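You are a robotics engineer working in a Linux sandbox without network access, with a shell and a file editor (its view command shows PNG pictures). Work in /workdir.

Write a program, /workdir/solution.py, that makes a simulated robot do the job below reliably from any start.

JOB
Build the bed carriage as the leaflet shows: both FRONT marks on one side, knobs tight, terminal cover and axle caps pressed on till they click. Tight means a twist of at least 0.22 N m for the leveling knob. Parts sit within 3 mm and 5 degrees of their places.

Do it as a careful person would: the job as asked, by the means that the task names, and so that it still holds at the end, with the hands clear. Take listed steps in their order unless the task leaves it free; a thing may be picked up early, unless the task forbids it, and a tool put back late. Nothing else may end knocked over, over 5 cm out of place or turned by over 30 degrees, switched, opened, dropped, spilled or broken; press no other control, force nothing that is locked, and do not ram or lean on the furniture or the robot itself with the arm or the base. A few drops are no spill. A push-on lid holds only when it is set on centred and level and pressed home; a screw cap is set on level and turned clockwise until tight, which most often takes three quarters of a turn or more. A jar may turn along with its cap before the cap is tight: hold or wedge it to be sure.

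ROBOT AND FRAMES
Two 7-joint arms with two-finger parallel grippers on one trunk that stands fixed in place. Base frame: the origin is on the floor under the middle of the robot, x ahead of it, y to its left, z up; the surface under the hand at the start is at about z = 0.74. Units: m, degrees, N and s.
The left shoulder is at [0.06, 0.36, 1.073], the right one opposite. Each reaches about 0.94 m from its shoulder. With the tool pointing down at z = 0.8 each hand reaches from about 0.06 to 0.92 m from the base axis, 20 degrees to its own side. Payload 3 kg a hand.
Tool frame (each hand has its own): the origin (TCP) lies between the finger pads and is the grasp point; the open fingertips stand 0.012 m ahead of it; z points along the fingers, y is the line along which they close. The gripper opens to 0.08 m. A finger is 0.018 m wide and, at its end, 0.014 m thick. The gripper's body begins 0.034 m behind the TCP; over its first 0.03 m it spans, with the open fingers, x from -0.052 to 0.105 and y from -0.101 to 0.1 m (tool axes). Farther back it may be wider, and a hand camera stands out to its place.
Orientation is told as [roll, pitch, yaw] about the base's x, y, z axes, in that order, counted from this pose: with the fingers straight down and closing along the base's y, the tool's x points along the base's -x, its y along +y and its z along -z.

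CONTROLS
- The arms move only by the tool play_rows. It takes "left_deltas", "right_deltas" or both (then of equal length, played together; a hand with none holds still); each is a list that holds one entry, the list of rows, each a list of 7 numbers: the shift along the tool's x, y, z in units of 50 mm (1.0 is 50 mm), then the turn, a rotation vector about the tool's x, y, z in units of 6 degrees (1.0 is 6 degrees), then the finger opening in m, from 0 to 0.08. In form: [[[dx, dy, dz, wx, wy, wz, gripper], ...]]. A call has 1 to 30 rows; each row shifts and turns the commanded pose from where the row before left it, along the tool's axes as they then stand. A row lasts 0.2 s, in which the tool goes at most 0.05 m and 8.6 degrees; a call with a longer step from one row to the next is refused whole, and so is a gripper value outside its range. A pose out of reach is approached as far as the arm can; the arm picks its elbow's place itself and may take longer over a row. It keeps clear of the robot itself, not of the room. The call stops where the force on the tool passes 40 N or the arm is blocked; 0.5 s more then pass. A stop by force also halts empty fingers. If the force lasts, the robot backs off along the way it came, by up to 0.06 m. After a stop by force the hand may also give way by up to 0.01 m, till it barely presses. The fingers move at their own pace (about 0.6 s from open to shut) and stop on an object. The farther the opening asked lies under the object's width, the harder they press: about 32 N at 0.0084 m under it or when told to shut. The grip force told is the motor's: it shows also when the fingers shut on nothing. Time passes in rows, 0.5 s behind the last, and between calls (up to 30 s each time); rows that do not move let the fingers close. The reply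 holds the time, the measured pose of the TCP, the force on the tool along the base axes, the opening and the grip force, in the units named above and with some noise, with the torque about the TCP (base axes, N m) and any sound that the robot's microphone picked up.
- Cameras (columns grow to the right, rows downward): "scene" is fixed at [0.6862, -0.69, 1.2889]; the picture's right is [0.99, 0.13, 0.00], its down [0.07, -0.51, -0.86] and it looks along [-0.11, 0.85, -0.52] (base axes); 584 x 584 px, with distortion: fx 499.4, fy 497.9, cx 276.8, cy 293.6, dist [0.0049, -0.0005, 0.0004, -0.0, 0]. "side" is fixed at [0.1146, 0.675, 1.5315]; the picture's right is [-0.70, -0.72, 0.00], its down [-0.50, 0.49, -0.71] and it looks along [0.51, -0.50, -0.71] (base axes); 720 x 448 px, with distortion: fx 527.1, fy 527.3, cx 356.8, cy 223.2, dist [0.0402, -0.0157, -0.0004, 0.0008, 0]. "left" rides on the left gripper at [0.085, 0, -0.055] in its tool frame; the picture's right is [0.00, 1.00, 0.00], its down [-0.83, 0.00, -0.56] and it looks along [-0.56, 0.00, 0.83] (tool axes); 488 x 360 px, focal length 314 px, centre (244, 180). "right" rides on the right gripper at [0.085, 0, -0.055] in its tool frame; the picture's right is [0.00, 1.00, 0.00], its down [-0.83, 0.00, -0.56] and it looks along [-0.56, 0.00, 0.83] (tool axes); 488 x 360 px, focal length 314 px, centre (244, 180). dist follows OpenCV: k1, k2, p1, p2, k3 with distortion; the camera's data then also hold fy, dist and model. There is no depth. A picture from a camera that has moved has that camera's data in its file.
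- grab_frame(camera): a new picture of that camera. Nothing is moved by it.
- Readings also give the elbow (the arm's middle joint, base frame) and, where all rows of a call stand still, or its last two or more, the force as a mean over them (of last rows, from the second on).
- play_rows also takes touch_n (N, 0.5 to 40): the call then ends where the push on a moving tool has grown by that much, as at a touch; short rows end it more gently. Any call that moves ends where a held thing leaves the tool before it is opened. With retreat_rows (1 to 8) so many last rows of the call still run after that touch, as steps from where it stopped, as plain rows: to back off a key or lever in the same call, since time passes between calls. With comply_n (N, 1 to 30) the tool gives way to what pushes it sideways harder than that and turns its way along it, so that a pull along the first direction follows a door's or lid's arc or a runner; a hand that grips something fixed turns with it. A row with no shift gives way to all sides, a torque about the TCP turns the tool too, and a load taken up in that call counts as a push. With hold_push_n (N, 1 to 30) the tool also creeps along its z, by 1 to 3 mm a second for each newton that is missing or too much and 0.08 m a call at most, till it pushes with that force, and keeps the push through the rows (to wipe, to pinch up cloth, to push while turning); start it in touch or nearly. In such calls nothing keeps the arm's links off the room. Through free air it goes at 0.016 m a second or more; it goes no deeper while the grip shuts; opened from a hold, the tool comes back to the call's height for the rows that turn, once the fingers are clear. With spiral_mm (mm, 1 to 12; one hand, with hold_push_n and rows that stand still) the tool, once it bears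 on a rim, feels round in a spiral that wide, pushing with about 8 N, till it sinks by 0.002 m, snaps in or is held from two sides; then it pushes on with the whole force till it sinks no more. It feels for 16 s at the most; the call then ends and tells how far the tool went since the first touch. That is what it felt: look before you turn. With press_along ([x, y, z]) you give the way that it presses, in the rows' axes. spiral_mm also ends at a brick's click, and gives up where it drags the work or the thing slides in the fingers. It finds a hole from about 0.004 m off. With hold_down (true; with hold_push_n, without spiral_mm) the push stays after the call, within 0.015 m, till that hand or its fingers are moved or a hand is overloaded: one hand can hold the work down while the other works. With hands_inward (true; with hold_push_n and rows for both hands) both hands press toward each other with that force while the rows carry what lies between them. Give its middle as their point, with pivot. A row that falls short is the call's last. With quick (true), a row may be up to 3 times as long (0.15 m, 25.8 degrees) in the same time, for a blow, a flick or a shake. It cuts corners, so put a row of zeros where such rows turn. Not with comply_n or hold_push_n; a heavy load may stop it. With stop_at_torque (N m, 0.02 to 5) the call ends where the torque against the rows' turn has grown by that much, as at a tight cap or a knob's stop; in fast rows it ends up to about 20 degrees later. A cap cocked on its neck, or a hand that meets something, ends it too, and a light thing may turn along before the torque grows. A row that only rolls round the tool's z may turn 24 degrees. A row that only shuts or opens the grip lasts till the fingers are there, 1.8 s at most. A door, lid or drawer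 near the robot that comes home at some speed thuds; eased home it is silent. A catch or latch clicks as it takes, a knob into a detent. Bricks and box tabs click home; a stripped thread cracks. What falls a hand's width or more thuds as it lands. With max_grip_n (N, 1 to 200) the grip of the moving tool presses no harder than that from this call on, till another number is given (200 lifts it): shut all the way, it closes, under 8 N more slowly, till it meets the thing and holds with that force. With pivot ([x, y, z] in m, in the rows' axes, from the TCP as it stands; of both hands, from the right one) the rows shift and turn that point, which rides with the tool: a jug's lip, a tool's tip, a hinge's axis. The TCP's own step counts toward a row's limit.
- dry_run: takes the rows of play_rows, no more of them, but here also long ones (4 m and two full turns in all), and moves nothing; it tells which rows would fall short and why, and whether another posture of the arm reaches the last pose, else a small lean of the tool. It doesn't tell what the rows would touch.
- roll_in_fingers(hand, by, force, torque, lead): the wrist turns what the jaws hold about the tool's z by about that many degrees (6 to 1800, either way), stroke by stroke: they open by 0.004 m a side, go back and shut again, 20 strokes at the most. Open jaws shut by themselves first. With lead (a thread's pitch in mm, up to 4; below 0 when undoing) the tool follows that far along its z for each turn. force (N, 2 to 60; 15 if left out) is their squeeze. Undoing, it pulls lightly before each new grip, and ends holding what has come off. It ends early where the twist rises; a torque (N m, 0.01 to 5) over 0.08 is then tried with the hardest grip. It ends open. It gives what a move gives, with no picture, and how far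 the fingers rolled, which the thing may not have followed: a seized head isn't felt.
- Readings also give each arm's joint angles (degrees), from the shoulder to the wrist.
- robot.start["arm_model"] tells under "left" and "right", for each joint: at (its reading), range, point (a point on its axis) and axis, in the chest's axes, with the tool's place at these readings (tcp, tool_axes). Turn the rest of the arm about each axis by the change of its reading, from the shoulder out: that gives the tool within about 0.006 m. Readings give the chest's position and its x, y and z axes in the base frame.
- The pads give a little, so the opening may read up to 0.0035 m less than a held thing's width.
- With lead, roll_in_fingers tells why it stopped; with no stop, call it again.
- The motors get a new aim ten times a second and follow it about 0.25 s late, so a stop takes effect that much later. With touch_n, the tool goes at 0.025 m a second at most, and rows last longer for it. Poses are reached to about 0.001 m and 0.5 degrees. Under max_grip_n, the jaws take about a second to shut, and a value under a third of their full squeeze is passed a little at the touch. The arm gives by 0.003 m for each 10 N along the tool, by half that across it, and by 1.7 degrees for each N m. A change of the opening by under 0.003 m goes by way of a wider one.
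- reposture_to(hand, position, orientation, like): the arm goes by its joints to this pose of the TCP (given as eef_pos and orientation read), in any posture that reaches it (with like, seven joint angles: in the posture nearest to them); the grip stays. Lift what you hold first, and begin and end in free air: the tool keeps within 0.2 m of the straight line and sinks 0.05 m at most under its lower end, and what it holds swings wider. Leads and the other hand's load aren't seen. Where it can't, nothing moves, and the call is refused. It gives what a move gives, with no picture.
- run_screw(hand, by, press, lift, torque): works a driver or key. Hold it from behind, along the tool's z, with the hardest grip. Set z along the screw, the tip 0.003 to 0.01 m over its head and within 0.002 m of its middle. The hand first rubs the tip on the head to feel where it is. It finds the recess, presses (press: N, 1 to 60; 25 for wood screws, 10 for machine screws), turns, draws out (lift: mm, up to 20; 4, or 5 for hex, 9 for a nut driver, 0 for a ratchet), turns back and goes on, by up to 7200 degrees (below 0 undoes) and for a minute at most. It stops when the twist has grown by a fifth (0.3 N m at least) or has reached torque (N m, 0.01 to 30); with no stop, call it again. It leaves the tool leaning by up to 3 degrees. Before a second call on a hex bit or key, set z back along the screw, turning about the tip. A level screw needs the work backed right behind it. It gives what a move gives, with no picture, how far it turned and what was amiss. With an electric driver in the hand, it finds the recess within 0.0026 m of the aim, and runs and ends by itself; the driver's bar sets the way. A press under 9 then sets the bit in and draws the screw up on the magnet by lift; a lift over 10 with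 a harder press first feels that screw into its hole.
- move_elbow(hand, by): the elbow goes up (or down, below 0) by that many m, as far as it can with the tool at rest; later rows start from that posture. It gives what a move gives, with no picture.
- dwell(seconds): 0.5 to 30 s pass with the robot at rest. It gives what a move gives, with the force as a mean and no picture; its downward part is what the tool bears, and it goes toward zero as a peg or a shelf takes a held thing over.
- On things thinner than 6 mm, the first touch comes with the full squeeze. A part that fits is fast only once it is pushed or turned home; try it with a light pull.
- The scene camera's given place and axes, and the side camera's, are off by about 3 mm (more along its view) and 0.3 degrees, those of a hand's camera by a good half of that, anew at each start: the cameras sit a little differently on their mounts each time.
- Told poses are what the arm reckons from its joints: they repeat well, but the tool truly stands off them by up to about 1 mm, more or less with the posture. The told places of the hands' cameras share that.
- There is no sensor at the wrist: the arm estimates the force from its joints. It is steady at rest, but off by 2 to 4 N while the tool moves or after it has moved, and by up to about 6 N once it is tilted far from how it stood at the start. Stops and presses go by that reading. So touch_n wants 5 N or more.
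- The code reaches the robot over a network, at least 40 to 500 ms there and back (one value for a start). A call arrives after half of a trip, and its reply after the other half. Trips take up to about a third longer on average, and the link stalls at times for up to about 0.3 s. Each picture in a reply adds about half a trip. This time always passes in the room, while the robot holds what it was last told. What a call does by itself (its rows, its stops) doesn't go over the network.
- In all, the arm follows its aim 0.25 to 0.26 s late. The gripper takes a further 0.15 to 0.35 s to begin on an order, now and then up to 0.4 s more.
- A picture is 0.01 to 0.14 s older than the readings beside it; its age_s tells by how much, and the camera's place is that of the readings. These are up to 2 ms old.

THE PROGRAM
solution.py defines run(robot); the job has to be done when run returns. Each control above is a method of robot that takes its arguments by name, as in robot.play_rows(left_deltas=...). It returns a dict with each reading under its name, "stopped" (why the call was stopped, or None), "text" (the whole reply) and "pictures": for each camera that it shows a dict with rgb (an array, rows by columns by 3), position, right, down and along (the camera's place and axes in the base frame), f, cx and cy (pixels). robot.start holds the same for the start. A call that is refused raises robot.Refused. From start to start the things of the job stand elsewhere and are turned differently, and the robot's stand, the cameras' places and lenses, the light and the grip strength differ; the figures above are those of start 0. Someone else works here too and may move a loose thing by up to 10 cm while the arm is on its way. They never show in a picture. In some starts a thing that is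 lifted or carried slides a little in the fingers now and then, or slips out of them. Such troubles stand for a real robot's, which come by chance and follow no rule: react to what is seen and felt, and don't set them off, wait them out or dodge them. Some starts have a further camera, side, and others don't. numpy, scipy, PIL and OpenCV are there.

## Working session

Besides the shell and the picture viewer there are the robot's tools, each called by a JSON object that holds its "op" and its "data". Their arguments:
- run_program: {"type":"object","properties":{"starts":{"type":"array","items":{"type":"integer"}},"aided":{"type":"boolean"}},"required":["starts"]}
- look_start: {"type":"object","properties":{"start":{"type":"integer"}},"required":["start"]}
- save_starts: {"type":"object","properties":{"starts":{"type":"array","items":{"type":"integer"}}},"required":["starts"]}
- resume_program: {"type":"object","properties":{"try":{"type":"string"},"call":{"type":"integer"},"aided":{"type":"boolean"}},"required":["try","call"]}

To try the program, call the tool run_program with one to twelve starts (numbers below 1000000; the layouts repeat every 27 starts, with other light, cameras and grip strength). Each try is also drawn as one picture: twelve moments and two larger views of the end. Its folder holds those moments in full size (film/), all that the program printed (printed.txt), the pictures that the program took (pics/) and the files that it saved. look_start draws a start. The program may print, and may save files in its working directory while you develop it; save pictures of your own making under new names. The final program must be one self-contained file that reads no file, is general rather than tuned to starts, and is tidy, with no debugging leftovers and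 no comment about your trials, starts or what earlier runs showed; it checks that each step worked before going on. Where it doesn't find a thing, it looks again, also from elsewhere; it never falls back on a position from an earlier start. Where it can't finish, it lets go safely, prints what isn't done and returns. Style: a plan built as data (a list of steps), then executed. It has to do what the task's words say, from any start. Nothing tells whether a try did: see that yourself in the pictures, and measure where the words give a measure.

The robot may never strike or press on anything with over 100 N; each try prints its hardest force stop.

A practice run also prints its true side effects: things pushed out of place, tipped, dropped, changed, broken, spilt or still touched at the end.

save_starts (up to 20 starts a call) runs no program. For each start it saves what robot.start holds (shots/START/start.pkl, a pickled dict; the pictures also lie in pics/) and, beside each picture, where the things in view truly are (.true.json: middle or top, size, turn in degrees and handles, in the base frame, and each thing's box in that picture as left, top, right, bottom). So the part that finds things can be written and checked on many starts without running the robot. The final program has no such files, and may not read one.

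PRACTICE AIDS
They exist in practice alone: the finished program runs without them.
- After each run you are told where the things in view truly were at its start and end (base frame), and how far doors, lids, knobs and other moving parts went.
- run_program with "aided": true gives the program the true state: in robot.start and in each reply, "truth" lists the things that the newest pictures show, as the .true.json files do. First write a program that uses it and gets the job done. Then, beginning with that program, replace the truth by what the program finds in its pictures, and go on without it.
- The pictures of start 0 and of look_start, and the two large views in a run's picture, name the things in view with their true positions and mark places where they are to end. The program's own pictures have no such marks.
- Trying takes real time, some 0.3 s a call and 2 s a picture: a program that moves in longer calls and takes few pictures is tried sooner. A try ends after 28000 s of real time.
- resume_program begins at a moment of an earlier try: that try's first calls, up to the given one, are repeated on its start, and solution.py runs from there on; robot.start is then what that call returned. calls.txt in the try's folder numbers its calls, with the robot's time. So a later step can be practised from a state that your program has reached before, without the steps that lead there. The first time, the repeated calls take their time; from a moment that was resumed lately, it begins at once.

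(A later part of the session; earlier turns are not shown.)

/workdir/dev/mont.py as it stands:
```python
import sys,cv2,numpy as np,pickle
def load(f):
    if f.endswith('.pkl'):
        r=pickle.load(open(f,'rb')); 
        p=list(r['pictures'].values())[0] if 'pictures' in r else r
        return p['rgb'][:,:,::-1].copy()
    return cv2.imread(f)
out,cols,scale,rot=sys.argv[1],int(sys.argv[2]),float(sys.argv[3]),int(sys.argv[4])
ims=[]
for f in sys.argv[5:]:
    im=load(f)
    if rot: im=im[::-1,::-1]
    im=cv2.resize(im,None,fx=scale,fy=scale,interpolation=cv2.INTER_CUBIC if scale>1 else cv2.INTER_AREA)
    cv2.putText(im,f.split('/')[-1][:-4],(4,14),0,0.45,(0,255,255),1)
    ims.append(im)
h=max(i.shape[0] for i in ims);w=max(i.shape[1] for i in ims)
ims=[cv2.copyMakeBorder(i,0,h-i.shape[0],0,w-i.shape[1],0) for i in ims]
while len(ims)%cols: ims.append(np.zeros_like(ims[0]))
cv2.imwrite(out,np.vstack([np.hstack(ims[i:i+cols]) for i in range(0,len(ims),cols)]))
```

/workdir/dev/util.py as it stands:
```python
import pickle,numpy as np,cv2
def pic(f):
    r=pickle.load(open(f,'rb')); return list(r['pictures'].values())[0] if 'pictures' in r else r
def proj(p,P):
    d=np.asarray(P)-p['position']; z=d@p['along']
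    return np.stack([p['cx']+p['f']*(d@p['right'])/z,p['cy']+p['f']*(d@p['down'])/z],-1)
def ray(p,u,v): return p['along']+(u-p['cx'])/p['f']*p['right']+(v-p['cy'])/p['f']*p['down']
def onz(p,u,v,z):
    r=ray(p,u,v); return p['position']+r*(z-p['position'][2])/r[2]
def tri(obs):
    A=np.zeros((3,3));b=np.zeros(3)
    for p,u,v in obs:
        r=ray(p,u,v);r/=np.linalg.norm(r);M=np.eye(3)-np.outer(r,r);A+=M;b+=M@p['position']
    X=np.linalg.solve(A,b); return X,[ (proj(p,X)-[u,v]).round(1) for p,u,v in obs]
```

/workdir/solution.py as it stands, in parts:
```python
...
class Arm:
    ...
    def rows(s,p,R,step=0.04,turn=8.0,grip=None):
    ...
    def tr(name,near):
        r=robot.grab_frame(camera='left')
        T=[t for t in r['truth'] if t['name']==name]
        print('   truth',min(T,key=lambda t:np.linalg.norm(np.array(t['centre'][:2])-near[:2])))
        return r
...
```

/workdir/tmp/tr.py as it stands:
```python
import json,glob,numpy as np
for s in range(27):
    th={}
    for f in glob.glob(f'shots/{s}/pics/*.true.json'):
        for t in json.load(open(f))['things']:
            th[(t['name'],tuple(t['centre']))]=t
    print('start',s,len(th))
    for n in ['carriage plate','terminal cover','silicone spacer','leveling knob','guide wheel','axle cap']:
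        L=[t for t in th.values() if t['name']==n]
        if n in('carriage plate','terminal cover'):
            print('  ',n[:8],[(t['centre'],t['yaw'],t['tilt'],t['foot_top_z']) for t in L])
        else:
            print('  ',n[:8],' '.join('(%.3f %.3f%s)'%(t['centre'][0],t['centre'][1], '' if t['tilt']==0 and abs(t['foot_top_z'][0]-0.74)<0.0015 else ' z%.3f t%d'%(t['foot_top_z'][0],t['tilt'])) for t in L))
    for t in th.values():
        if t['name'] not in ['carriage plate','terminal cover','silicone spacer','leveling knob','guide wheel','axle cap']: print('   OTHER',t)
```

```bash
cd /workdir; head -32 runs/004_start0/printed.txt | cut -c1-220; python3 dev/mont.py tmp/a.png 3 1.3 0 runs/004_start0/{fing1,sp0,sp1,sp2,sp3,sp5,sp6,sp7,sp8}.pkl
```

```text
left go [0.6  0.15 0.9 ] err mm [ 0.  -0.1 -0.5] deg [ 0.   0.1 -0.1] F [-0.1, 0.5, -0.4] t 1.9 []
moved [0.6, 0.1499, 0.8995] [0.0, 0.1, -0.1] F [-0.1, 0.5, -0.4] open 0.08 0.0 t 1.9 None
zero [0.5999, 0.1501, 0.8996] [0.0, 0.1, -0.1] F [0.0, 0.4, 0.0] open 0.08 0.1 t 3.0 None
zero [0.5999, 0.1501, 0.8996] [0.0, 0.1, -0.1] F [0.0, 0.2, -0.2] open 0.08 0.2 t 4.1 None
zero [0.5999, 0.1501, 0.8996] [0.0, 0.1, -0.1] F [0.1, 0.1, -0.2] open 0.08 0.1 t 5.2 None
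dwell [0.5999, 0.1501, 0.8996] [0.0, 0.1, -0.1] F [-0.1, -0.1, 0.1] open 0.08 0.0 t 7.1 None
x-0.3 [0.5999, 0.1501, 0.8996] [0.0, 0.1, -0.1] F [-0.1, -0.2, 0.0] open 0.08 0.1 t 8.1 None
x-0.3 [0.5999, 0.1501, 0.8996] [0.0, 0.1, -0.1] F [0.0, -0.2, 0.1] open 0.08 0.1 t 9.2 None
x-0.3 [0.5987, 0.1499, 0.8996] [0.0, 0.1, -0.1] F [0.1, -0.7, -0.2] open 0.08 0.0 t 10.3 None
x-0.3 [0.5987, 0.1499, 0.8996] [0.0, 0.1, -0.1] F [-0.2, -0.9, -0.4] open 0.08 0.0 t 11.4 None
y-0.3 [0.5987, 0.1499, 0.8996] [0.0, 0.1, -0.1] F [0.2, -1.0, -0.5] open 0.08 0.1 t 12.5 None
y-0.3 [0.5987, 0.1499, 0.8996] [0.0, 0.1, -0.1] F [0.1, -1.1, -0.3] open 0.08 0.1 t 13.6 None
y-0.3 [0.5989, 0.1488, 0.8998] [0.0, 0.1, -0.1] F [0.0, -1.1, -1.1] open 0.08 0.0 t 14.6 None
yaw.2 [0.5989, 0.1489, 0.8997] [0.0, 0.1, -0.1] F [0.0, -1.1, -1.2] open 0.08 0.1 t 15.7 None
yaw.2 [0.5989, 0.1489, 0.8997] [0.0, 0.1, -0.1] F [-0.1, -1.2, -1.1] open 0.08 0.1 t 16.8 None
yaw.2 [0.599, 0.1489, 0.8998] [0.0, 0.1, -0.6] F [-0.5, -0.7, -0.4] open 0.08 0.1 t 17.9 None
y+120 with zeros [0.6001, 0.2689, 0.8994] [0.0, 0.1, -0.6] F [-0.2, -1.0, 0.2] open 0.08 0.1 t 19.9 None
y-120 [0.5984, 0.1489, 0.8997] [0.2, 0.1, -0.6] F [-0.6, -0.1, 0.0] open 0.08 0.0 t 21.4 None
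zeros [0.5985, 0.1494, 0.8997] [0.0, 0.1, -0.6] F [-0.1, -0.5, -0.1] open 0.08 0.1 t 22.9 None
left go [0.58 0.1  0.93] err mm [ 0.4 -0.3  0.5] deg [ 0.1 -0.1  0.1] F [-0.7, -0.8, -1.5] t 24.2 []
right go [ 0.58 -0.13  1.  ] err mm [ 0.3 -0.1  0. ] deg [-0.1 -0.1  0.1] F [0.4, -1.3, -0.7] t 27.5 []
right go [ 0.58 -0.02  0.9 ] err mm [-0.6  0.9  0.9] deg [ 0.2  -0.07  0.03] F [0.5, 0.2, -1.3] t 29.6 []
right go [ 0.58 -0.15  0.95] err mm [ 0.1 -1.1 -0.9] deg [ 0.2   0.21 -0.19] F [1.9, 2.1, -1.5] t 31.9 []
right go [ 0.5  -0.35  1.  ] err mm [-0.3  0.1  1.7] deg [-0.5  0.  -0.3] F [0.8, -0.2, -0.4] t 35.4 []
left go [0.75  0.239 0.82 ] err mm [ 0.3  0.1 -1.2] deg [ 0.   0.2 -0.1] F [-1.7, -1.2, 0.7] t 37.6 []
STOP stopped in row 4 (left hand): the force on the tool passed its limit at 40 N (the readings are from after the stop); the commanded pose is now the measured one
left go [0.75  0.239 0.756] err mm [ 0.1 -0.6  4.5] deg [ 0.   0.  -0.1] F [-2.8, -0.6, 1.7] t 40.1 []
closed [0.7501, 0.2385, 0.7605] [0.1, 0.0, -0.1] F [-2.1, -1.1, -0.8] open 0.0156 10.1 t 43.1 None
   truth {'name': 'silicone spacer', 'centre': [0.753, 0.238, 0.749], 'size': [0.016, 0.016, 0.018], 'yaw': 87.0, 'tilt': 0, 'foot_top_z': [0.74, 0.758]}
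closed hard [0.7502, 0.2385, 0.7605] [0.1, 0.0, -0.1] F [-2.2, -1.1, -0.8] open 0.015 31.6 t 45.2 None
   truth {'name': 'silicone spacer', 'centre': [0.753, 0.238, 0.749], 'size': [0.016, 0.016, 0.018], 'yaw': 87.0, 'tilt': 0, 'foot_top_z': [0.74, 0.758]}
left go [0.75  0.239 0.82 ] err mm [-0.1  0.1 -0.5] deg [ 0.1  0.1 -0.1] F [-1.1, -1.0, -0.4] t 47.2 []
```

View /workdir/tmp/a.png

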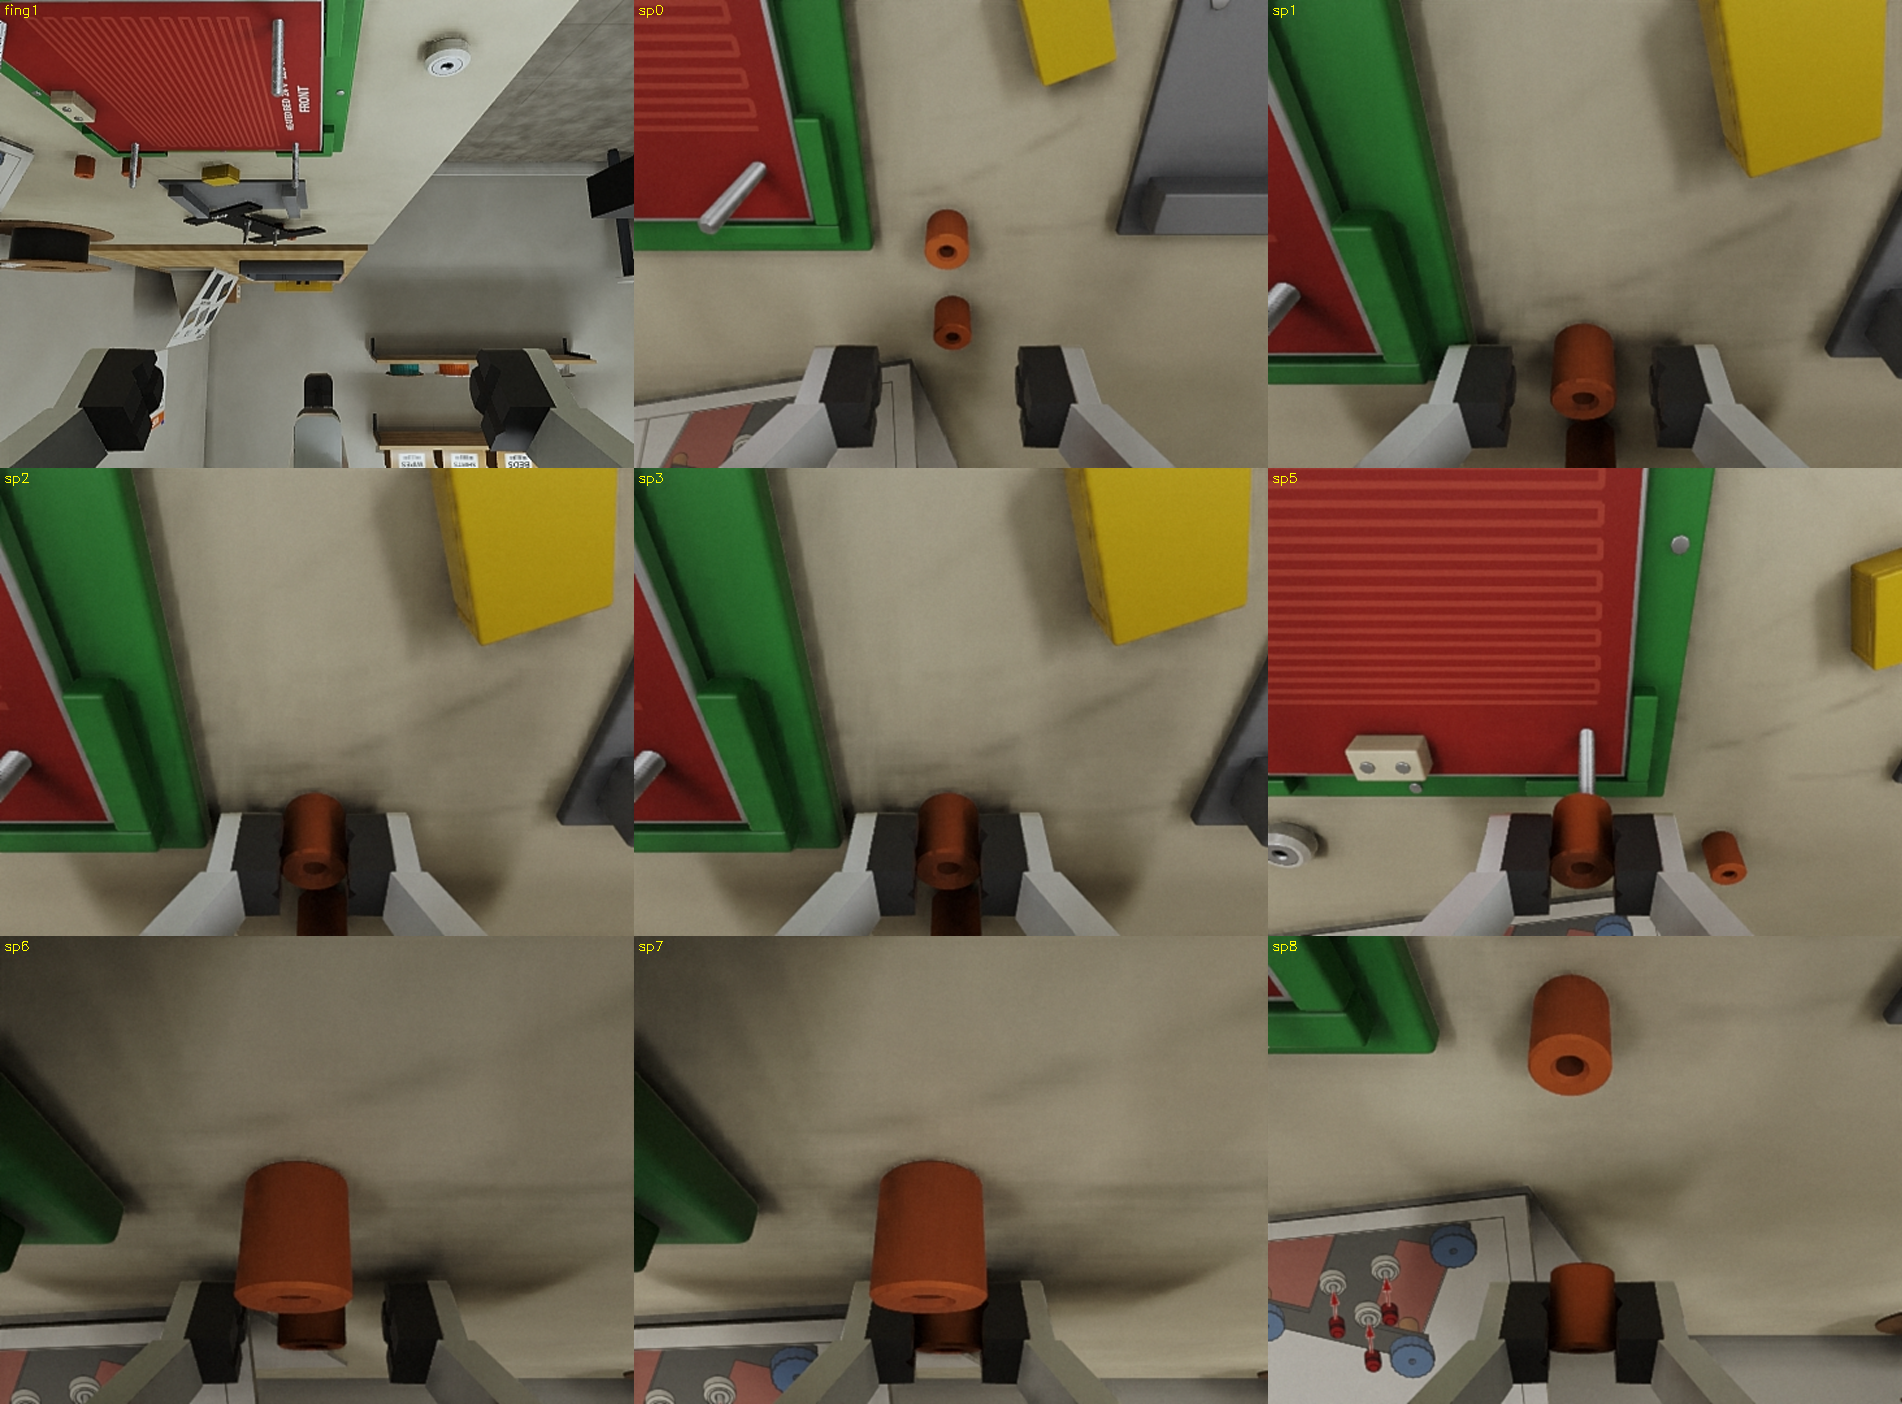

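```bash
cd /workdir
python3 - <<'E'
import sys; sys.path.insert(0,'dev')
from util import *
np.set_printoptions(precision=4,suppress=True)
p1,p2=[pic(f'runs/003_start0/{n}.pkl') for n in ['plate','plate2']]
def o(p,x,y,c,r): return (p,(x-976*c+.5)/2-.5,(y-720*r+.5)/2-.5)
pts={'c1':((480,488),(1451,581)),'c2':((802,311),(1845,404)),'c3':((886,264),(1955,352)),'h1':((481,458),(1452,551)),'h2':((821,259),(1877,347)),'h3':((132,180),(1018,241)),
't1':((493,124),(1469,193)),'t2':((330,271),(1261,367)),'t3':((522,316),(1504,421)),'k1':((499,95),(1478,148)),'k2':((347,238),(1289,314)),'k3':((524,280),(1506,364)),'w1':((707,184),(1732,251)),'w2':((428,368),(1390,457)),'w3':((291,253),(1215,325))}
X={}
for k,(a,b) in pts.items():
    X[k],e=tri([o(p1,*a,0,0),o(p2,*b,1,0)]); 
P=np.array([X[k] for k in ['c1','c2','c3','h1','h2','h3','w1','w2','w3']])
c=P.mean(0); n=np.linalg.svd(P-c)[2][2]; n*=np.sign(n[2]); print('n',n,np.degrees(np.arccos(n[2])))
ctr=(X['h2']+X['h3'])/2; ey=X['h1']-X['h3']; ey-=n*(ey@n); ey/=np.linalg.norm(ey); ex=np.cross(ey,n)
print(ctr,ex,ey)
for k in X: print(k,X[k],(np.array([ex,ey,n])@(X[k]-ctr)*1000).round(1))
E
```

```text
n [ 0.0366 -0.0707  0.9968] 4.566093779786585
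[0.6763 0.4863 0.7583] [ 0.6772 -0.7318 -0.0768] [0.7349 0.6779 0.0211]
c1 [0.7832 0.4872 0.7499] [72.4 79.  -4.5]
c2 [0.7014 0.577  0.7632] [-49.8  80.   -0.7]
c3 [0.6867 0.5946 0.7641] [-72.7  81.2  -1.6]
h1 [0.7669 0.4877 0.7514] [60.9 67.4 -3.7]
h2 [0.6842 0.576  0.7662] [-60.9  66.8   1.7]
h3 [0.6684 0.3966 0.7505] [ 60.9 -66.8  -1.7]
t1 [0.6473 0.4914 0.78  ] [-25.1 -17.4  20.1]
t2 [0.6819 0.4525 0.7774] [ 27.  -18.4  21.6]
t3 [0.6932 0.4987 0.7795] [ 0.7 21.3 20.8]
k1 [0.6447 0.493  0.7646] [-26.8 -18.5   4.6]
k2 [0.6824 0.4527 0.7564] [ 28.8 -18.3   0.7]
k3 [0.6935 0.5002 0.7593] [ 1.4 22.1  0.6]
w1 [0.67   0.5484 0.7503] [-49.1  37.3 -12.7]
w2 [0.7268 0.4717 0.7538] [45.2 27.1 -1.7]
w3 [0.6881 0.4349 0.7524] [ 46.  -26.2  -1.9]
```

```bash
cd /workdir; cat > dev/base1.py <<'E'
import numpy as np, cv2, pickle
from scipy.spatial.transform import Rotation as Rot
np.set_printoptions(precision=4,suppress=True)
DOWN=np.diag([-1.,1.,-1.])
def rpy(r=0,p=0,y=0): return Rot.from_euler('xyz',[r,p,y],degrees=True).as_matrix()@DOWN
class Arm:
    def __init__(s,robot,hand,grip=0.08):
        s.robot=robot; s.hand=hand; s.take(robot.start); s.grip=grip; s.sync()
    def sync(s): s.ap=s.p.copy(); s.aR=s.R.copy()
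    def take(s,r):
        s.r=r; s.p=np.array(r[s.hand+'_eef_pos']); s.R=rpy(*r[s.hand+'_orientation']); return r
    def st(s,tag=''):
        r=s.r;h=s.hand
        extra=[l for l in r['text'].split('\n') if not l.startswith(('t:','left_','right_','chest','left joints','right joints','stops so'))]
        print(h[0],tag,s.p,r[h+'_orientation'],'e',((s.p-s.ap)*1000).round(1),'F',r[h+'_ft_force'],'T',r[h+'_ft_torque'],'o',r[h+'_opening'],r[h+'_grasp_force'],'t',r['t'],extra or '')
    def play(s,rows,**k):
        for i in range(0,len(rows),30):
            r=s.take(s.robot.play_rows(**{s.hand+'_deltas':[[[float(x) for x in r] for r in rows[i:i+30]]]},**k))
            if r['stopped']: s.sync();break
        return r
    def go(s,p=None,R=None,step=0.04,grip=None,tag=None,**k):
        p=s.ap if p is None else np.array(p,float); R=s.aR if R is None else R
        if grip is not None: s.grip=grip
        rv=Rot.from_matrix(s.aR.T@R).as_rotvec()
        n=max(1,int(np.ceil(max(np.linalg.norm(p-s.ap)/step,np.degrees(np.linalg.norm(rv))/8))))
        out=[];Rc=s.aR
        for i in range(n):
            out.append(list(Rc.T@(p-s.ap)/n/0.05)+list(np.degrees(rv)/n/6)+[s.grip])
            Rc=Rc@Rot.from_rotvec(rv/n).as_matrix()
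        s.ap=p.copy();s.aR=R
        r=s.play(out,**k)
        if tag or r['stopped']: s.st(tag or 'STOP')
        return r
    def dz(s,d,**k): return s.go(s.ap+[0,0,d],**k)
    def fingers(s,w,force=200,tag=None):
        s.grip=w; s.play([[0]*6+[w]],max_grip_n=force)
        if tag: s.st(tag)
    def press(s,f,rows=8,tag='press',**k):
        s.play([[0]*6+[s.grip]]*rows,hold_push_n=f,press_along=[float(x) for x in s.aR.T@[0,0,-1]],**k); s.st(tag)
        s.ap=s.p-[0,0,-s.r[s.hand+'_ft_force'][2]*-0.0003]
    def look(s,name=None,near=None):
        r=s.robot.grab_frame(camera=s.hand)
        if name: pickle.dump(r,open(name+'.pkl','wb'))
        if near is not None and 'truth' in r: s.truth(r,near)
        return r
    def truth(s,r,name):
        T=[t for t in r['truth'] if name in t['name']]
        if T:
            t=min(T,key=lambda t:np.linalg.norm(np.array(t['centre'])-s.p)); print('    truth',name,t['centre'],t['yaw'],t['tilt'],t['foot_top_z'])
BED=np.array([0.6593,0.1094,0])
STUD=[BED+[a,b,0] for a in(.062,-.062) for b in(.068,-.068)]
E
cat dev/base1.py - > solution.py <<'E'
def run(robot):
    L=Arm(robot,'left'); R=Arm(robot,'right')
    R.go([0.5,-0.35,1.0],rpy())
    # cover
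    L.go([0.678,0.271,0.82],rpy(0,0,-69),grip=0.045)
    L.go([0.678,0.271,0.756],step=0.02,tag='at cover'); L.look('c0')
    L.fingers(0,20,'shut'); L.dz(0.07); L.look('c1','cover')
    L.go([0.7282,0.1095,0.826],rpy()); L.dz(-0.036); L.look('c2','cover')
    L.dz(-0.025,step=0.004,touch_n=5,tag='touch'); L.look('c3','cover')
    L.press(8); L.look('c4','cover')
    L.press(15); L.look(None,'cover')
    L.press(25); L.look('c5','cover')
    L.fingers(0.045); L.dz(0.06,tag='up'); L.sync(); L.look('c6','cover')
    # spacers
    def spacer(s,stud,off,n):
        s=np.array(s)
        L.go([s[0],s[1],0.83],rpy(),grip=0.025)
        L.go([s[0],s[1],0.758],step=0.02,tag='at spacer'); L.fingers(0,15); L.dz(0.07)
        L.go(stud+[off,0,0.828]); L.dz(-0.018,tag='over'); L.look(f's{n}a','spacer')
        L.dz(-0.038,step=0.004,touch_n=5,tag='touch'); L.look(f's{n}b','spacer')
        if L.p[2]>0.79: L.press(10,spiral_mm=4,rows=3); L.look(None,'spacer'); L.dz(0.772-L.p[2],step=0.004,touch_n=5,tag='touch')
        L.fingers(0.025); L.go([*L.ap[:2],0.83],tag='up'); L.sync(); L.look(f's{n}c','spacer')
    spacer([0.753,0.239],STUD[0],0,0)
    spacer([0.797,0.241],STUD[1],0.001,1)
    spacer([0.629,0.594],STUD[2],0.0025,2)
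    # plate
    n=np.array([0.05,-0.09,1]);n/=np.linalg.norm(n); ey=np.array([0.731,0.682,0.]); ey[2]=-(n@ey)/n[2]; ex=np.cross(ey,n)
    Rp=np.array([ex,ey,n]).T@DOWN
    c=np.array([0.679,0.487,0.767])-n*0.0145
    L.go(c+n*0.08,Rp,grip=0.075); L.go(c+n*0.0125,step=0.01,touch_n=6,tag='at plate'); L.look('p0','plate')
    L.fingers(0,200,'shut'); L.look('p1','plate'); L.dz(0.08,step=0.02,tag='lift'); L.look('p2','plate')
    L.go([0.68,0.36,0.85],rpy(0,0,0),tag='over stand'); L.look('p3','plate')
    L.go([0.68,0.36,0.765],step=0.01,touch_n=6,tag='set'); L.fingers(0.075); L.dz(0.08); L.look('p4','plate')
    spacer([0.646,0.54],STUD[3],-0.0015,3)
    L.go([0.68,0.36,0.90],rpy(0,30,0),grip=0.08); L.look('p5','plate')
E
```

```text
(no output)
```

{"op": "run_program", "data": {"starts": [0], "aided": true}}

```text
start 0: the program ran to its end; ended at 161 s after 96 calls; force stops 0; side effects: none; picture: runs/005_start0/film.png
truly, at the start (base frame, m): silicone spacer middle [0.753, 0.239, 0.749], turned 87.0 degrees; silicone spacer middle [0.646, 0.54, 0.749], turned 80.0 degrees; silicone spacer middle [0.797, 0.241, 0.749], turned -135.0 degrees; silicone spacer middle [0.629, 0.594, 0.749], turned 165.0 degrees; carriage plate middle [0.679, 0.487, 0.767], turned 43.0 degrees; guide wheel middle [0.794, 0.039, 0.745], turned -63.0 degrees; guide wheel middle [0.689, -0.263, 0.745], turned 87.0 degrees; guide wheel middle [0.511, 0.08, 0.745], turned 117.0 degrees; terminal cover middle [0.678, 0.271, 0.747], turned 21.0 degrees; leveling knob middle [0.542, -0.084, 0.747], turned -101.0 degrees; leveling knob middle [0.527, -0.191, 0.747], turned -110.0 degrees; leveling knob middle [0.653, -0.035, 0.747], turned 169.0 degrees; leveling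 knob middle [0.605, -0.154, 0.747], turned -169.0 degrees; axle cap middle [0.605, -0.064, 0.747], turned -61.0 degrees; axle cap middle [0.702, -0.058, 0.747], turned -74.0 degrees; axle cap middle [0.789, -0.177, 0.747], turned -118.0 degrees
truly, at the end (base frame, m): silicone spacer middle [0.722, 0.178, 0.762], turned 86.0 degrees; silicone spacer middle [0.598, 0.041, 0.762], turned 80.0 degrees; silicone spacer middle [0.722, 0.041, 0.762], turned -135.0 degrees; silicone spacer middle [0.597, 0.177, 0.762], turned 168.0 degrees; carriage plate middle [0.68, 0.359, 0.772], turned 90.0 degrees; guide wheel middle [0.794, 0.039, 0.745], turned -63.0 degrees; guide wheel middle [0.689, -0.263, 0.745], turned 87.0 degrees; guide wheel middle [0.511, 0.08, 0.745], turned 117.0 degrees; terminal cover middle [0.729, 0.109, 0.76], turned 90.0 degrees; leveling knob middle [0.542, -0.084, 0.747], turned -101.0 degrees; leveling knob middle [0.527, -0.191, 0.747], turned -110.0 degrees; leveling knob middle [0.653, -0.035, 0.747], turned 169.0 degrees; leveling knob middle [0.605, -0.154, 0.747], turned -169.0 degrees; axle cap middle [0.605, -0.064, 0.747], turned -61.0 degrees; axle cap middle [0.702, -0.058, 0.747], turned -74.0 degrees; axle cap middle [0.789, -0.177, 0.747], turned -118.0 degrees
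.6] F [-0.3, 0.5, 0.5] T [-0.16, 0.03, 0.24] o 0.0751 0.0 t 113.1 
    truth plate [0.679, 0.487, 0.767] 43.0 6 [0.744, 0.789]
l shut [0.6795 0.4862 0.7657] [1.4, 5.8, -46.7] e [ 0.6 -1.   0.7] F [-0.5, 1.1, 0.2] T [-0.05, -0.04, 0.24] o 0.0536 31.2 t 115.7 
    truth plate [0.679, 0.487, 0.767] 43.0 6 [0.744, 0.789]
l lift [0.6784 0.4866 0.845 ] [1.3, 5.8, -46.7] e [-0.5 -0.6 -0. ] F [0.2, -0.4, -2.8] T [-0.14, 0.06, 0.13] o 0.0536 32.6 t 117.9 
    truth plate [0.678, 0.487, 0.846] 43.0 6 [0.824, 0.869]
l over stand [0.6803 0.3596 0.8507] [0.0, 0.1, -0.4] e [ 0.3 -0.4  0.7] F [-0.7, 0.0, -2.9] T [-0.01, 0.05, 0.21] o 0.0536 31.7 t 120.6 
    truth plate [0.679, 0.359, 0.851] 89.0 1 [0.834, 0.869]
l set [0.6806 0.3594 0.7714] [0.0, 0.2, 0.0] e [0. 0. 0.] F [-0.5, 0.6, -1.4] T [-0.08, -0.08, 0.07] o 0.0536 32.1 t 125.6 ["stopped in row 9 (left hand): the force on the tool changed by as much as was asked; the commanded pose now lies on the row's line, as far along as the tool got"]
    truth plate [0.68, 0.359, 0.772] 90.0 0 [0.758, 0.787]
l at spacer [0.6461 0.5399 0.7584] [-0.1, -0.3, 0.1] e [ 0.1 -0.1  0.4] F [-0.8, -0.7, 0.6] T [0.08, -0.13, 0.26] o 0.025 0.0 t 132.5 
l over [0.595  0.0404 0.8104] [-0.1, -0.4, -0.2] e [-0.8 -1.   0.4] F [-1.0, -0.5, -0.2] T [-0.02, 0.02, 0.11] o 0.0156 13.6 t 140.4 
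    truth spacer [0.594, 0.04, 0.801] 80.0 0 [0.792, 0.811]
l touch [0.5953 0.0406 0.8056] [0.0, -0.3, -0.2] e [0. 0. 0.] F [-1.5, 0.5, -0.2] T [0.03, -0.07, -0.02] o 0.0156 14.0 t 142.4 ["stopped in row 3 (left hand): the force on the tool changed by as much as was asked; the commanded pose now lies on the row's line, as far along as the tool got"]
    truth spacer [0.595, 0.04, 0.797] 80.0 0 [0.788, 0.806]
l press [0.5983 0.0412 0.7699] [0.1, -0.1, -0.4] e [0. 0. 0.] F [-0.2, 0.1, 0.8] T [-0.11, 0.22, 0.06] o 0.0156 13.3 t 152.8 ['the left tool went since the first touch: [0.0032, 0.0008, -0.0356]', 'stopped in row 3 (left hand): it sank and bears again, or is held from two sides; the commanded pose is now the measured one']
    truth spacer [0.598, 0.041, 0.762] 80.0 0 [0.753, 0.771]
l touch [0.5983 0.0412 0.7719] [0.1, -0.1, -0.4] e [0.  0.  0.1] F [-0.2, -0.2, -0.3] T [0.02, 0.12, 0.02] o 0.0156 13.7 t 154.4 
l up [0.5982 0.0415 0.8298] [0.1, -0.1, -0.4] e [-0.1  0.3 -0.2] F [0.3, 0.1, -0.7] T [-0.11, 0.02, 0.12] o 0.0246 0.1 t 157.2 
    truth spacer [0.598, 0.041, 0.762] 80.0 0 [0.753, 0.771]
    truth plate [0.68, 0.359, 0.772] 90.0 0 [0.758, 0.787]
```

```bash
cd /workdir; head -48 runs/005_start0/printed.txt | sed 's/stopped in row/row/; s/the force on the tool changed by as much as was asked; the commanded pose now lies on the row.s line, as far along as the tool got/TOUCH/; s/the commanded pose is now the measured one/SYNC/' | cut -c1-260; python3 dev/mont.py tmp/a.png 3 1.3 0 runs/005_start0/{c1,c2,c3,c6,s2a,p0,p1,p3,p5}.pkl
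```

```text
l at cover [0.6784 0.2707 0.7553] [0.1, 0.1, -68.9] e [ 0.4 -0.3 -0.7] F [-1.6, -1.5, -0.2] T [0.07, -0.22, 0.17] o 0.045 0.1 t 5.7 
l shut [0.6782 0.2708 0.7553] [0.1, 0.1, -68.9] e [ 0.2 -0.2 -0.7] F [-1.5, -1.2, 0.0] T [0.09, -0.16, 0.09] o 0.0306 18.9 t 8.0 
    truth cover [0.678, 0.271, 0.817] 21.0 0 [0.81, 0.824]
    truth cover [0.728, 0.11, 0.781] 90.0 0 [0.774, 0.788]
l touch [0.7292 0.1097 0.7685] [0.1, 0.0, 0.1] e [0. 0. 0.] F [-0.5, 0.2, -0.1] T [0.0, -0.12, 0.15] o 0.0306 18.6 t 16.8 ['heard: snap', "row 7 (left hand): TOUCH"]
    truth cover [0.729, 0.11, 0.76] 90.0 0 [0.753, 0.767]
l press [0.7292 0.1097 0.7685] [0.2, -0.2, 0.0] e [0. 0. 0.] F [-3.5, 1.4, 9.3] T [0.09, -0.17, 0.03] o 0.0306 18.5 t 19.9 
    truth cover [0.729, 0.11, 0.76] 90.0 0 [0.753, 0.767]
l press [0.7294 0.1096 0.7683] [0.1, -0.2, 0.0] e [ 0.2 -0.1  2.6] F [-5.9, 2.1, 14.6] T [0.02, -0.09, 0.03] o 0.0306 18.3 t 22.9 
    truth cover [0.729, 0.109, 0.76] 90.0 0 [0.753, 0.767]
l press [0.7302 0.1094 0.7652] [0.0, -0.5, -0.1] e [ 0.8 -0.2  1.3] F [-8.0, 4.1, 24.0] T [-0.02, -0.08, 0.07] o 0.0307 19.5 t 26.0 
    truth cover [0.729, 0.109, 0.76] 90.0 0 [0.753, 0.767]
l up [0.7284 0.1101 0.8115] [-0.1, 0.1, -0.1] e [-1.8  0.7 -6.5] F [-0.6, -2.3, -0.3] T [0.25, -0.08, -0.11] o 0.0447 0.0 t 29.6 
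    truth cover [0.729, 0.109, 0.76] 90.0 0 [0.753, 0.767]
l at spacer [0.753  0.2392 0.7589] [0.1, -0.2, -0.1] e [0.  0.2 0.9] F [-0.9, -0.9, 0.8] T [0.08, -0.06, 0.21] o 0.0247 0.0 t 33.6 
l over [0.7207 0.1772 0.8101] [0.1, -0.2, -0.1] e [-0.6 -0.2  0.1] F [-1.1, -0.7, -0.5] T [-0.01, -0.17, 0.17] o 0.0155 13.1 t 39.2 
    truth spacer [0.72, 0.177, 0.801] 87.0 1 [0.792, 0.811]
l touch [0.7215 0.1772 0.8038] [0.1, -0.2, -0.1] e [0. 0. 0.] F [-1.0, -1.0, 0.0] T [0.06, -0.05, 0.05] o 0.0155 13.1 t 41.5 ["row 4 (left hand): TOUCH"]
    truth spacer [0.722, 0.177, 0.795] 87.0 1 [0.786, 0.804]
l press [0.7233 0.1779 0.7712] [-0.2, -0.1, -0.8] e [0. 0. 0.] F [-2.0, -1.6, 1.0] T [0.15, -0.02, 0.08] o 0.0155 12.9 t 50.9 ['the left tool went since the first touch: [0.0015, 0.0005, 0.0]', 'row 3 (left hand): it sank and bears again, or is held from two s
    truth spacer [0.723, 0.178, 0.762] 86.0 1 [0.753, 0.771]
l touch [0.7233 0.1779 0.7712] [-0.2, -0.1, -0.8] e [ 0.   0.  -0.5] F [-1.7, -2.1, -0.1] T [0.17, 0.01, 0.11] o 0.0155 13.5 t 52.5 
l up [0.7232 0.1784 0.8292] [-0.2, -0.1, -0.8] e [-0.1  0.5 -0.8] F [0.0, -1.1, -0.5] T [0.19, -0.03, 0.05] o 0.0244 0.1 t 55.3 
    truth spacer [0.723, 0.178, 0.762] 86.0 0 [0.753, 0.771]
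l at spacer [0.7979 0.2402 0.7587] [-0.1, -0.1, -0.3] e [ 0.9 -0.8  0.7] F [-1.3, -0.4, -0.2] T [0.03, -0.09, 0.19] o 0.0244 0.1 t 60.6 
l over [0.723  0.0404 0.8102] [0.1, 0.1, -0.2] e [ 0.7 -1.   0.2] F [-0.1, -0.1, -0.4] T [0.01, -0.03, 0.18] o 0.0153 13.6 t 67.0 
    truth spacer [0.722, 0.04, 0.801] -135.0 0 [0.792, 0.81]
l touch [0.723  0.0402 0.805 ] [0.2, 0.1, -0.2] e [0. 0. 0.] F [-0.2, -0.5, 0.0] T [0.0, -0.04, 0.2] o 0.0153 13.1 t 69.2 ["row 3 (left hand): TOUCH"]
    truth spacer [0.722, 0.04, 0.796] -135.0 0 [0.787, 0.805]
l press [0.7222 0.041  0.7713] [-0.2, -0.3, -0.2] e [0. 0. 0.] F [-0.6, 0.3, 0.5] T [-0.07, 0.0, 0.19] o 0.0155 13.9 t 75.9 ['the left tool went since the first touch: [-0.0008, 0.0007, -0.0337]', 'row 3 (left hand): it sank and bears again, or is held from tw
    truth spacer [0.722, 0.041, 0.762] -135.0 0 [0.753, 0.771]
l touch [0.7222 0.0412 0.7715] [-0.1, -0.3, -0.2] e [ 0.   0.2 -0.4] F [-0.5, 0.4, -0.2] T [-0.1, 0.03, 0.16] o 0.0155 13.6 t 77.5 
l up [0.7227 0.0409 0.8299] [-0.1, -0.3, -0.2] e [ 0.5 -0.1 -0.1] F [0.4, -1.2, -0.7] T [-0.01, -0.01, 0.06] o 0.0255 0.1 t 80.3 
    truth spacer [0.722, 0.041, 0.762] -135.0 0 [0.753, 0.771]
l at spacer [0.6286 0.5954 0.7584] [-0.2, -0.3, -0.2] e [-0.4  1.4  0.4] F [-0.4, -0.7, 0.0] T [-0.03, 0.1, 0.17] o 0.0255 0.0 t 86.5 
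l over [0.5992 0.1773 0.8105] [-0.1, 0.0, 0.0] e [-0.6 -0.1  0.5] F [-1.0, -2.0, 0.8] T [0.1, -0.04, 0.08] o 0.0156 13.3 t 93.9 
    truth spacer [0.599, 0.177, 0.801] 167.0 0 [0.792, 0.811]
l touch [0.5991 0.1777 0.8043] [-0.1, 0.1, 0.0] e [0. 0. 0.] F [-1.3, -1.6, 0.1] T [0.22, -0.01, 0.04] o 0.0156 13.3 t 96.0 ["row 3 (left hand): TOUCH"]
    truth spacer [0.599, 0.177, 0.796] 167.0 0 [0.787, 0.805]
l press [0.598  0.1783 0.7696] [-0.1, -0.3, 0.0] e [0. 0. 0.] F [-2.0, -0.1, 0.4] T [-0.01, -0.17, 0.23] o 0.0156 13.9 t 101.8 ['the left tool went since the first touch: [-0.0014, 0.0008, -0.0343]', 'row 3 (left hand): it sank and bears again, or is held from
    truth spacer [0.598, 0.178, 0.762] 168.0 0 [0.753, 0.771]
l touch [0.598  0.1783 0.7717] [-0.1, -0.3, 0.0] e [ 0.   0.  -0.2] F [-1.1, -0.8, -0.3] T [0.06, -0.11, 0.09] o 0.0156 13.6 t 103.5 
l up [0.5981 0.1791 0.8297] [-0.1, -0.3, -0.1] e [ 0.1  0.8 -0.3] F [-1.0, -0.2, -1.0] T [-0.18, -0.1, 0.06] o 0.0246 0.0 t 106.5 
    truth spacer [0.598, 0.178, 0.762] 168.0 0 [0.753, 0.771]
l at plate [0.6796 0.4862 0.7656] [1.4, 5.8, -46.7] e [ 0.7 -1.   0.6] F [-0.3, 0.5, 0.5] T [-0.16, 0.03, 0.24] o 0.0751 0.0 t 113.1 
    truth plate [0.679, 0.487, 0.767] 43.0 6 [0.744, 0.789]
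l shut [0.6795 0.4862 0.7657] [1.4, 5.8, -46.7] e [ 0.6 -1.   0.7] F [-0.5, 1.1, 0.2] T [-0.05, -0.04, 0.24] o 0.0536 31.2 t 115.7 
    truth plate [0.679, 0.487, 0.767] 43.0 6 [0.744, 0.789]
```

View /workdir/tmp/a.png

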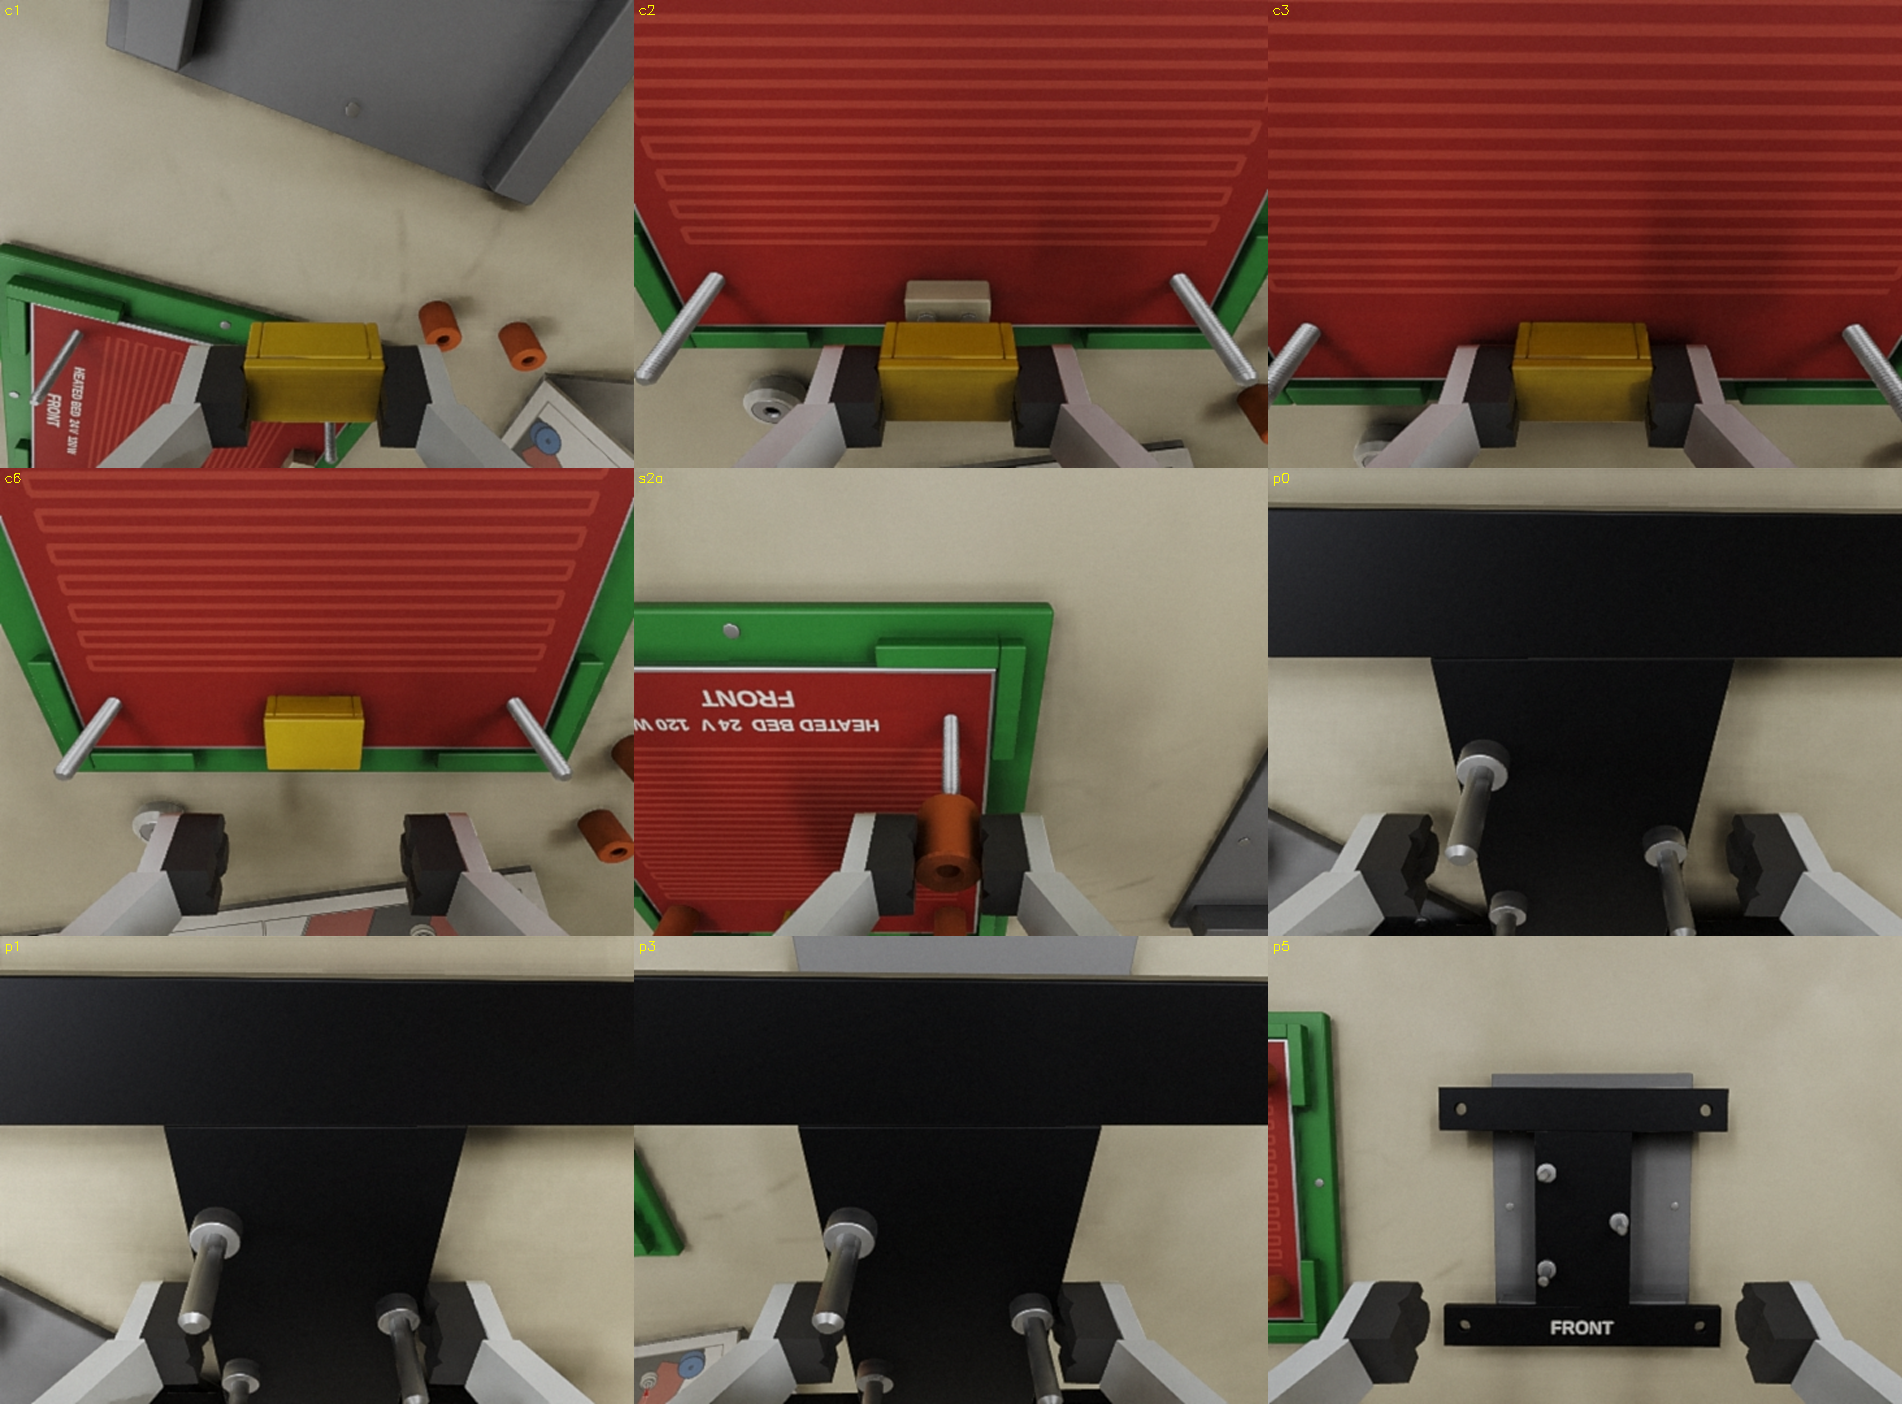

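```bash
cd /workdir
sed -i "s/        print(h\[0\],tag,s.p/        extra=[e.replace('the force on the tool changed by as much as was asked; the commanded pose now lies on the row\\\\'s line, as far along as the tool got','TOUCH').replace('the commanded pose is now the measured one','SYNC').replace('stopped in ','') for e in extra]\n        print(h[0],tag,s.p/" dev/base1.py
cat dev/base1.py - > solution.py <<'E'
def run(robot):
    L=Arm(robot,'left'); R=Arm(robot,'right')
    L.go([0.68,0.359,0.9],rpy(0,0,-90)); L.go([0.68,0.359,0.85],rpy(0,0,-180),grip=0.07)
    L.go([0.68,0.359,0.7695],step=0.02,tag='at plate'); L.fingers(0); L.dz(0.06)
    L.go(R=rpy(0,0,-90)); L.go(R=rpy())
    L.go(BED+[0.0005,0,0.83]); L.dz(-0.022,tag='over'); L.look('p6','plate')
    L.dz(-0.03,step=0.003,touch_n=5,tag='touch'); L.look('p7','plate')
    if L.p[2]>0.79: L.press(10,spiral_mm=4,rows=3); L.look('p8','plate')
    L.fingers(0.07); L.go([*L.ap[:2],0.86],tag='up'); L.look('p9','plate'); L.sync()
    L.go([0.6,0.4,0.95])
    # knob
    k=[0.542,-0.084]
    R.go([*k,0.84],rpy(),grip=0.05); R.go([*k,0.756],step=0.02,tag='at knob'); R.fingers(0,25,'shut'); R.dz(0.07)
    R.go(STUD[3]+[0.0005,0,0.826]); R.dz(-0.016,tag='over'); R.look('k0','knob')
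    R.dz(-0.03,step=0.003,touch_n=5,tag='touch'); R.look('k1','knob')
    R.press(8,spiral_mm=3,rows=3); R.look('k2','knob')
    R.take(robot.roll_in_fingers(hand='right',by=720,force=15,torque=0.3,lead=1.0)); R.st('roll'); R.look('k3','knob')
    R.take(robot.roll_in_fingers(hand='right',by=1800,force=15,torque=0.3,lead=1.0)); R.st('roll'); R.look('k4','knob')
E
```

```text
(no output)
```

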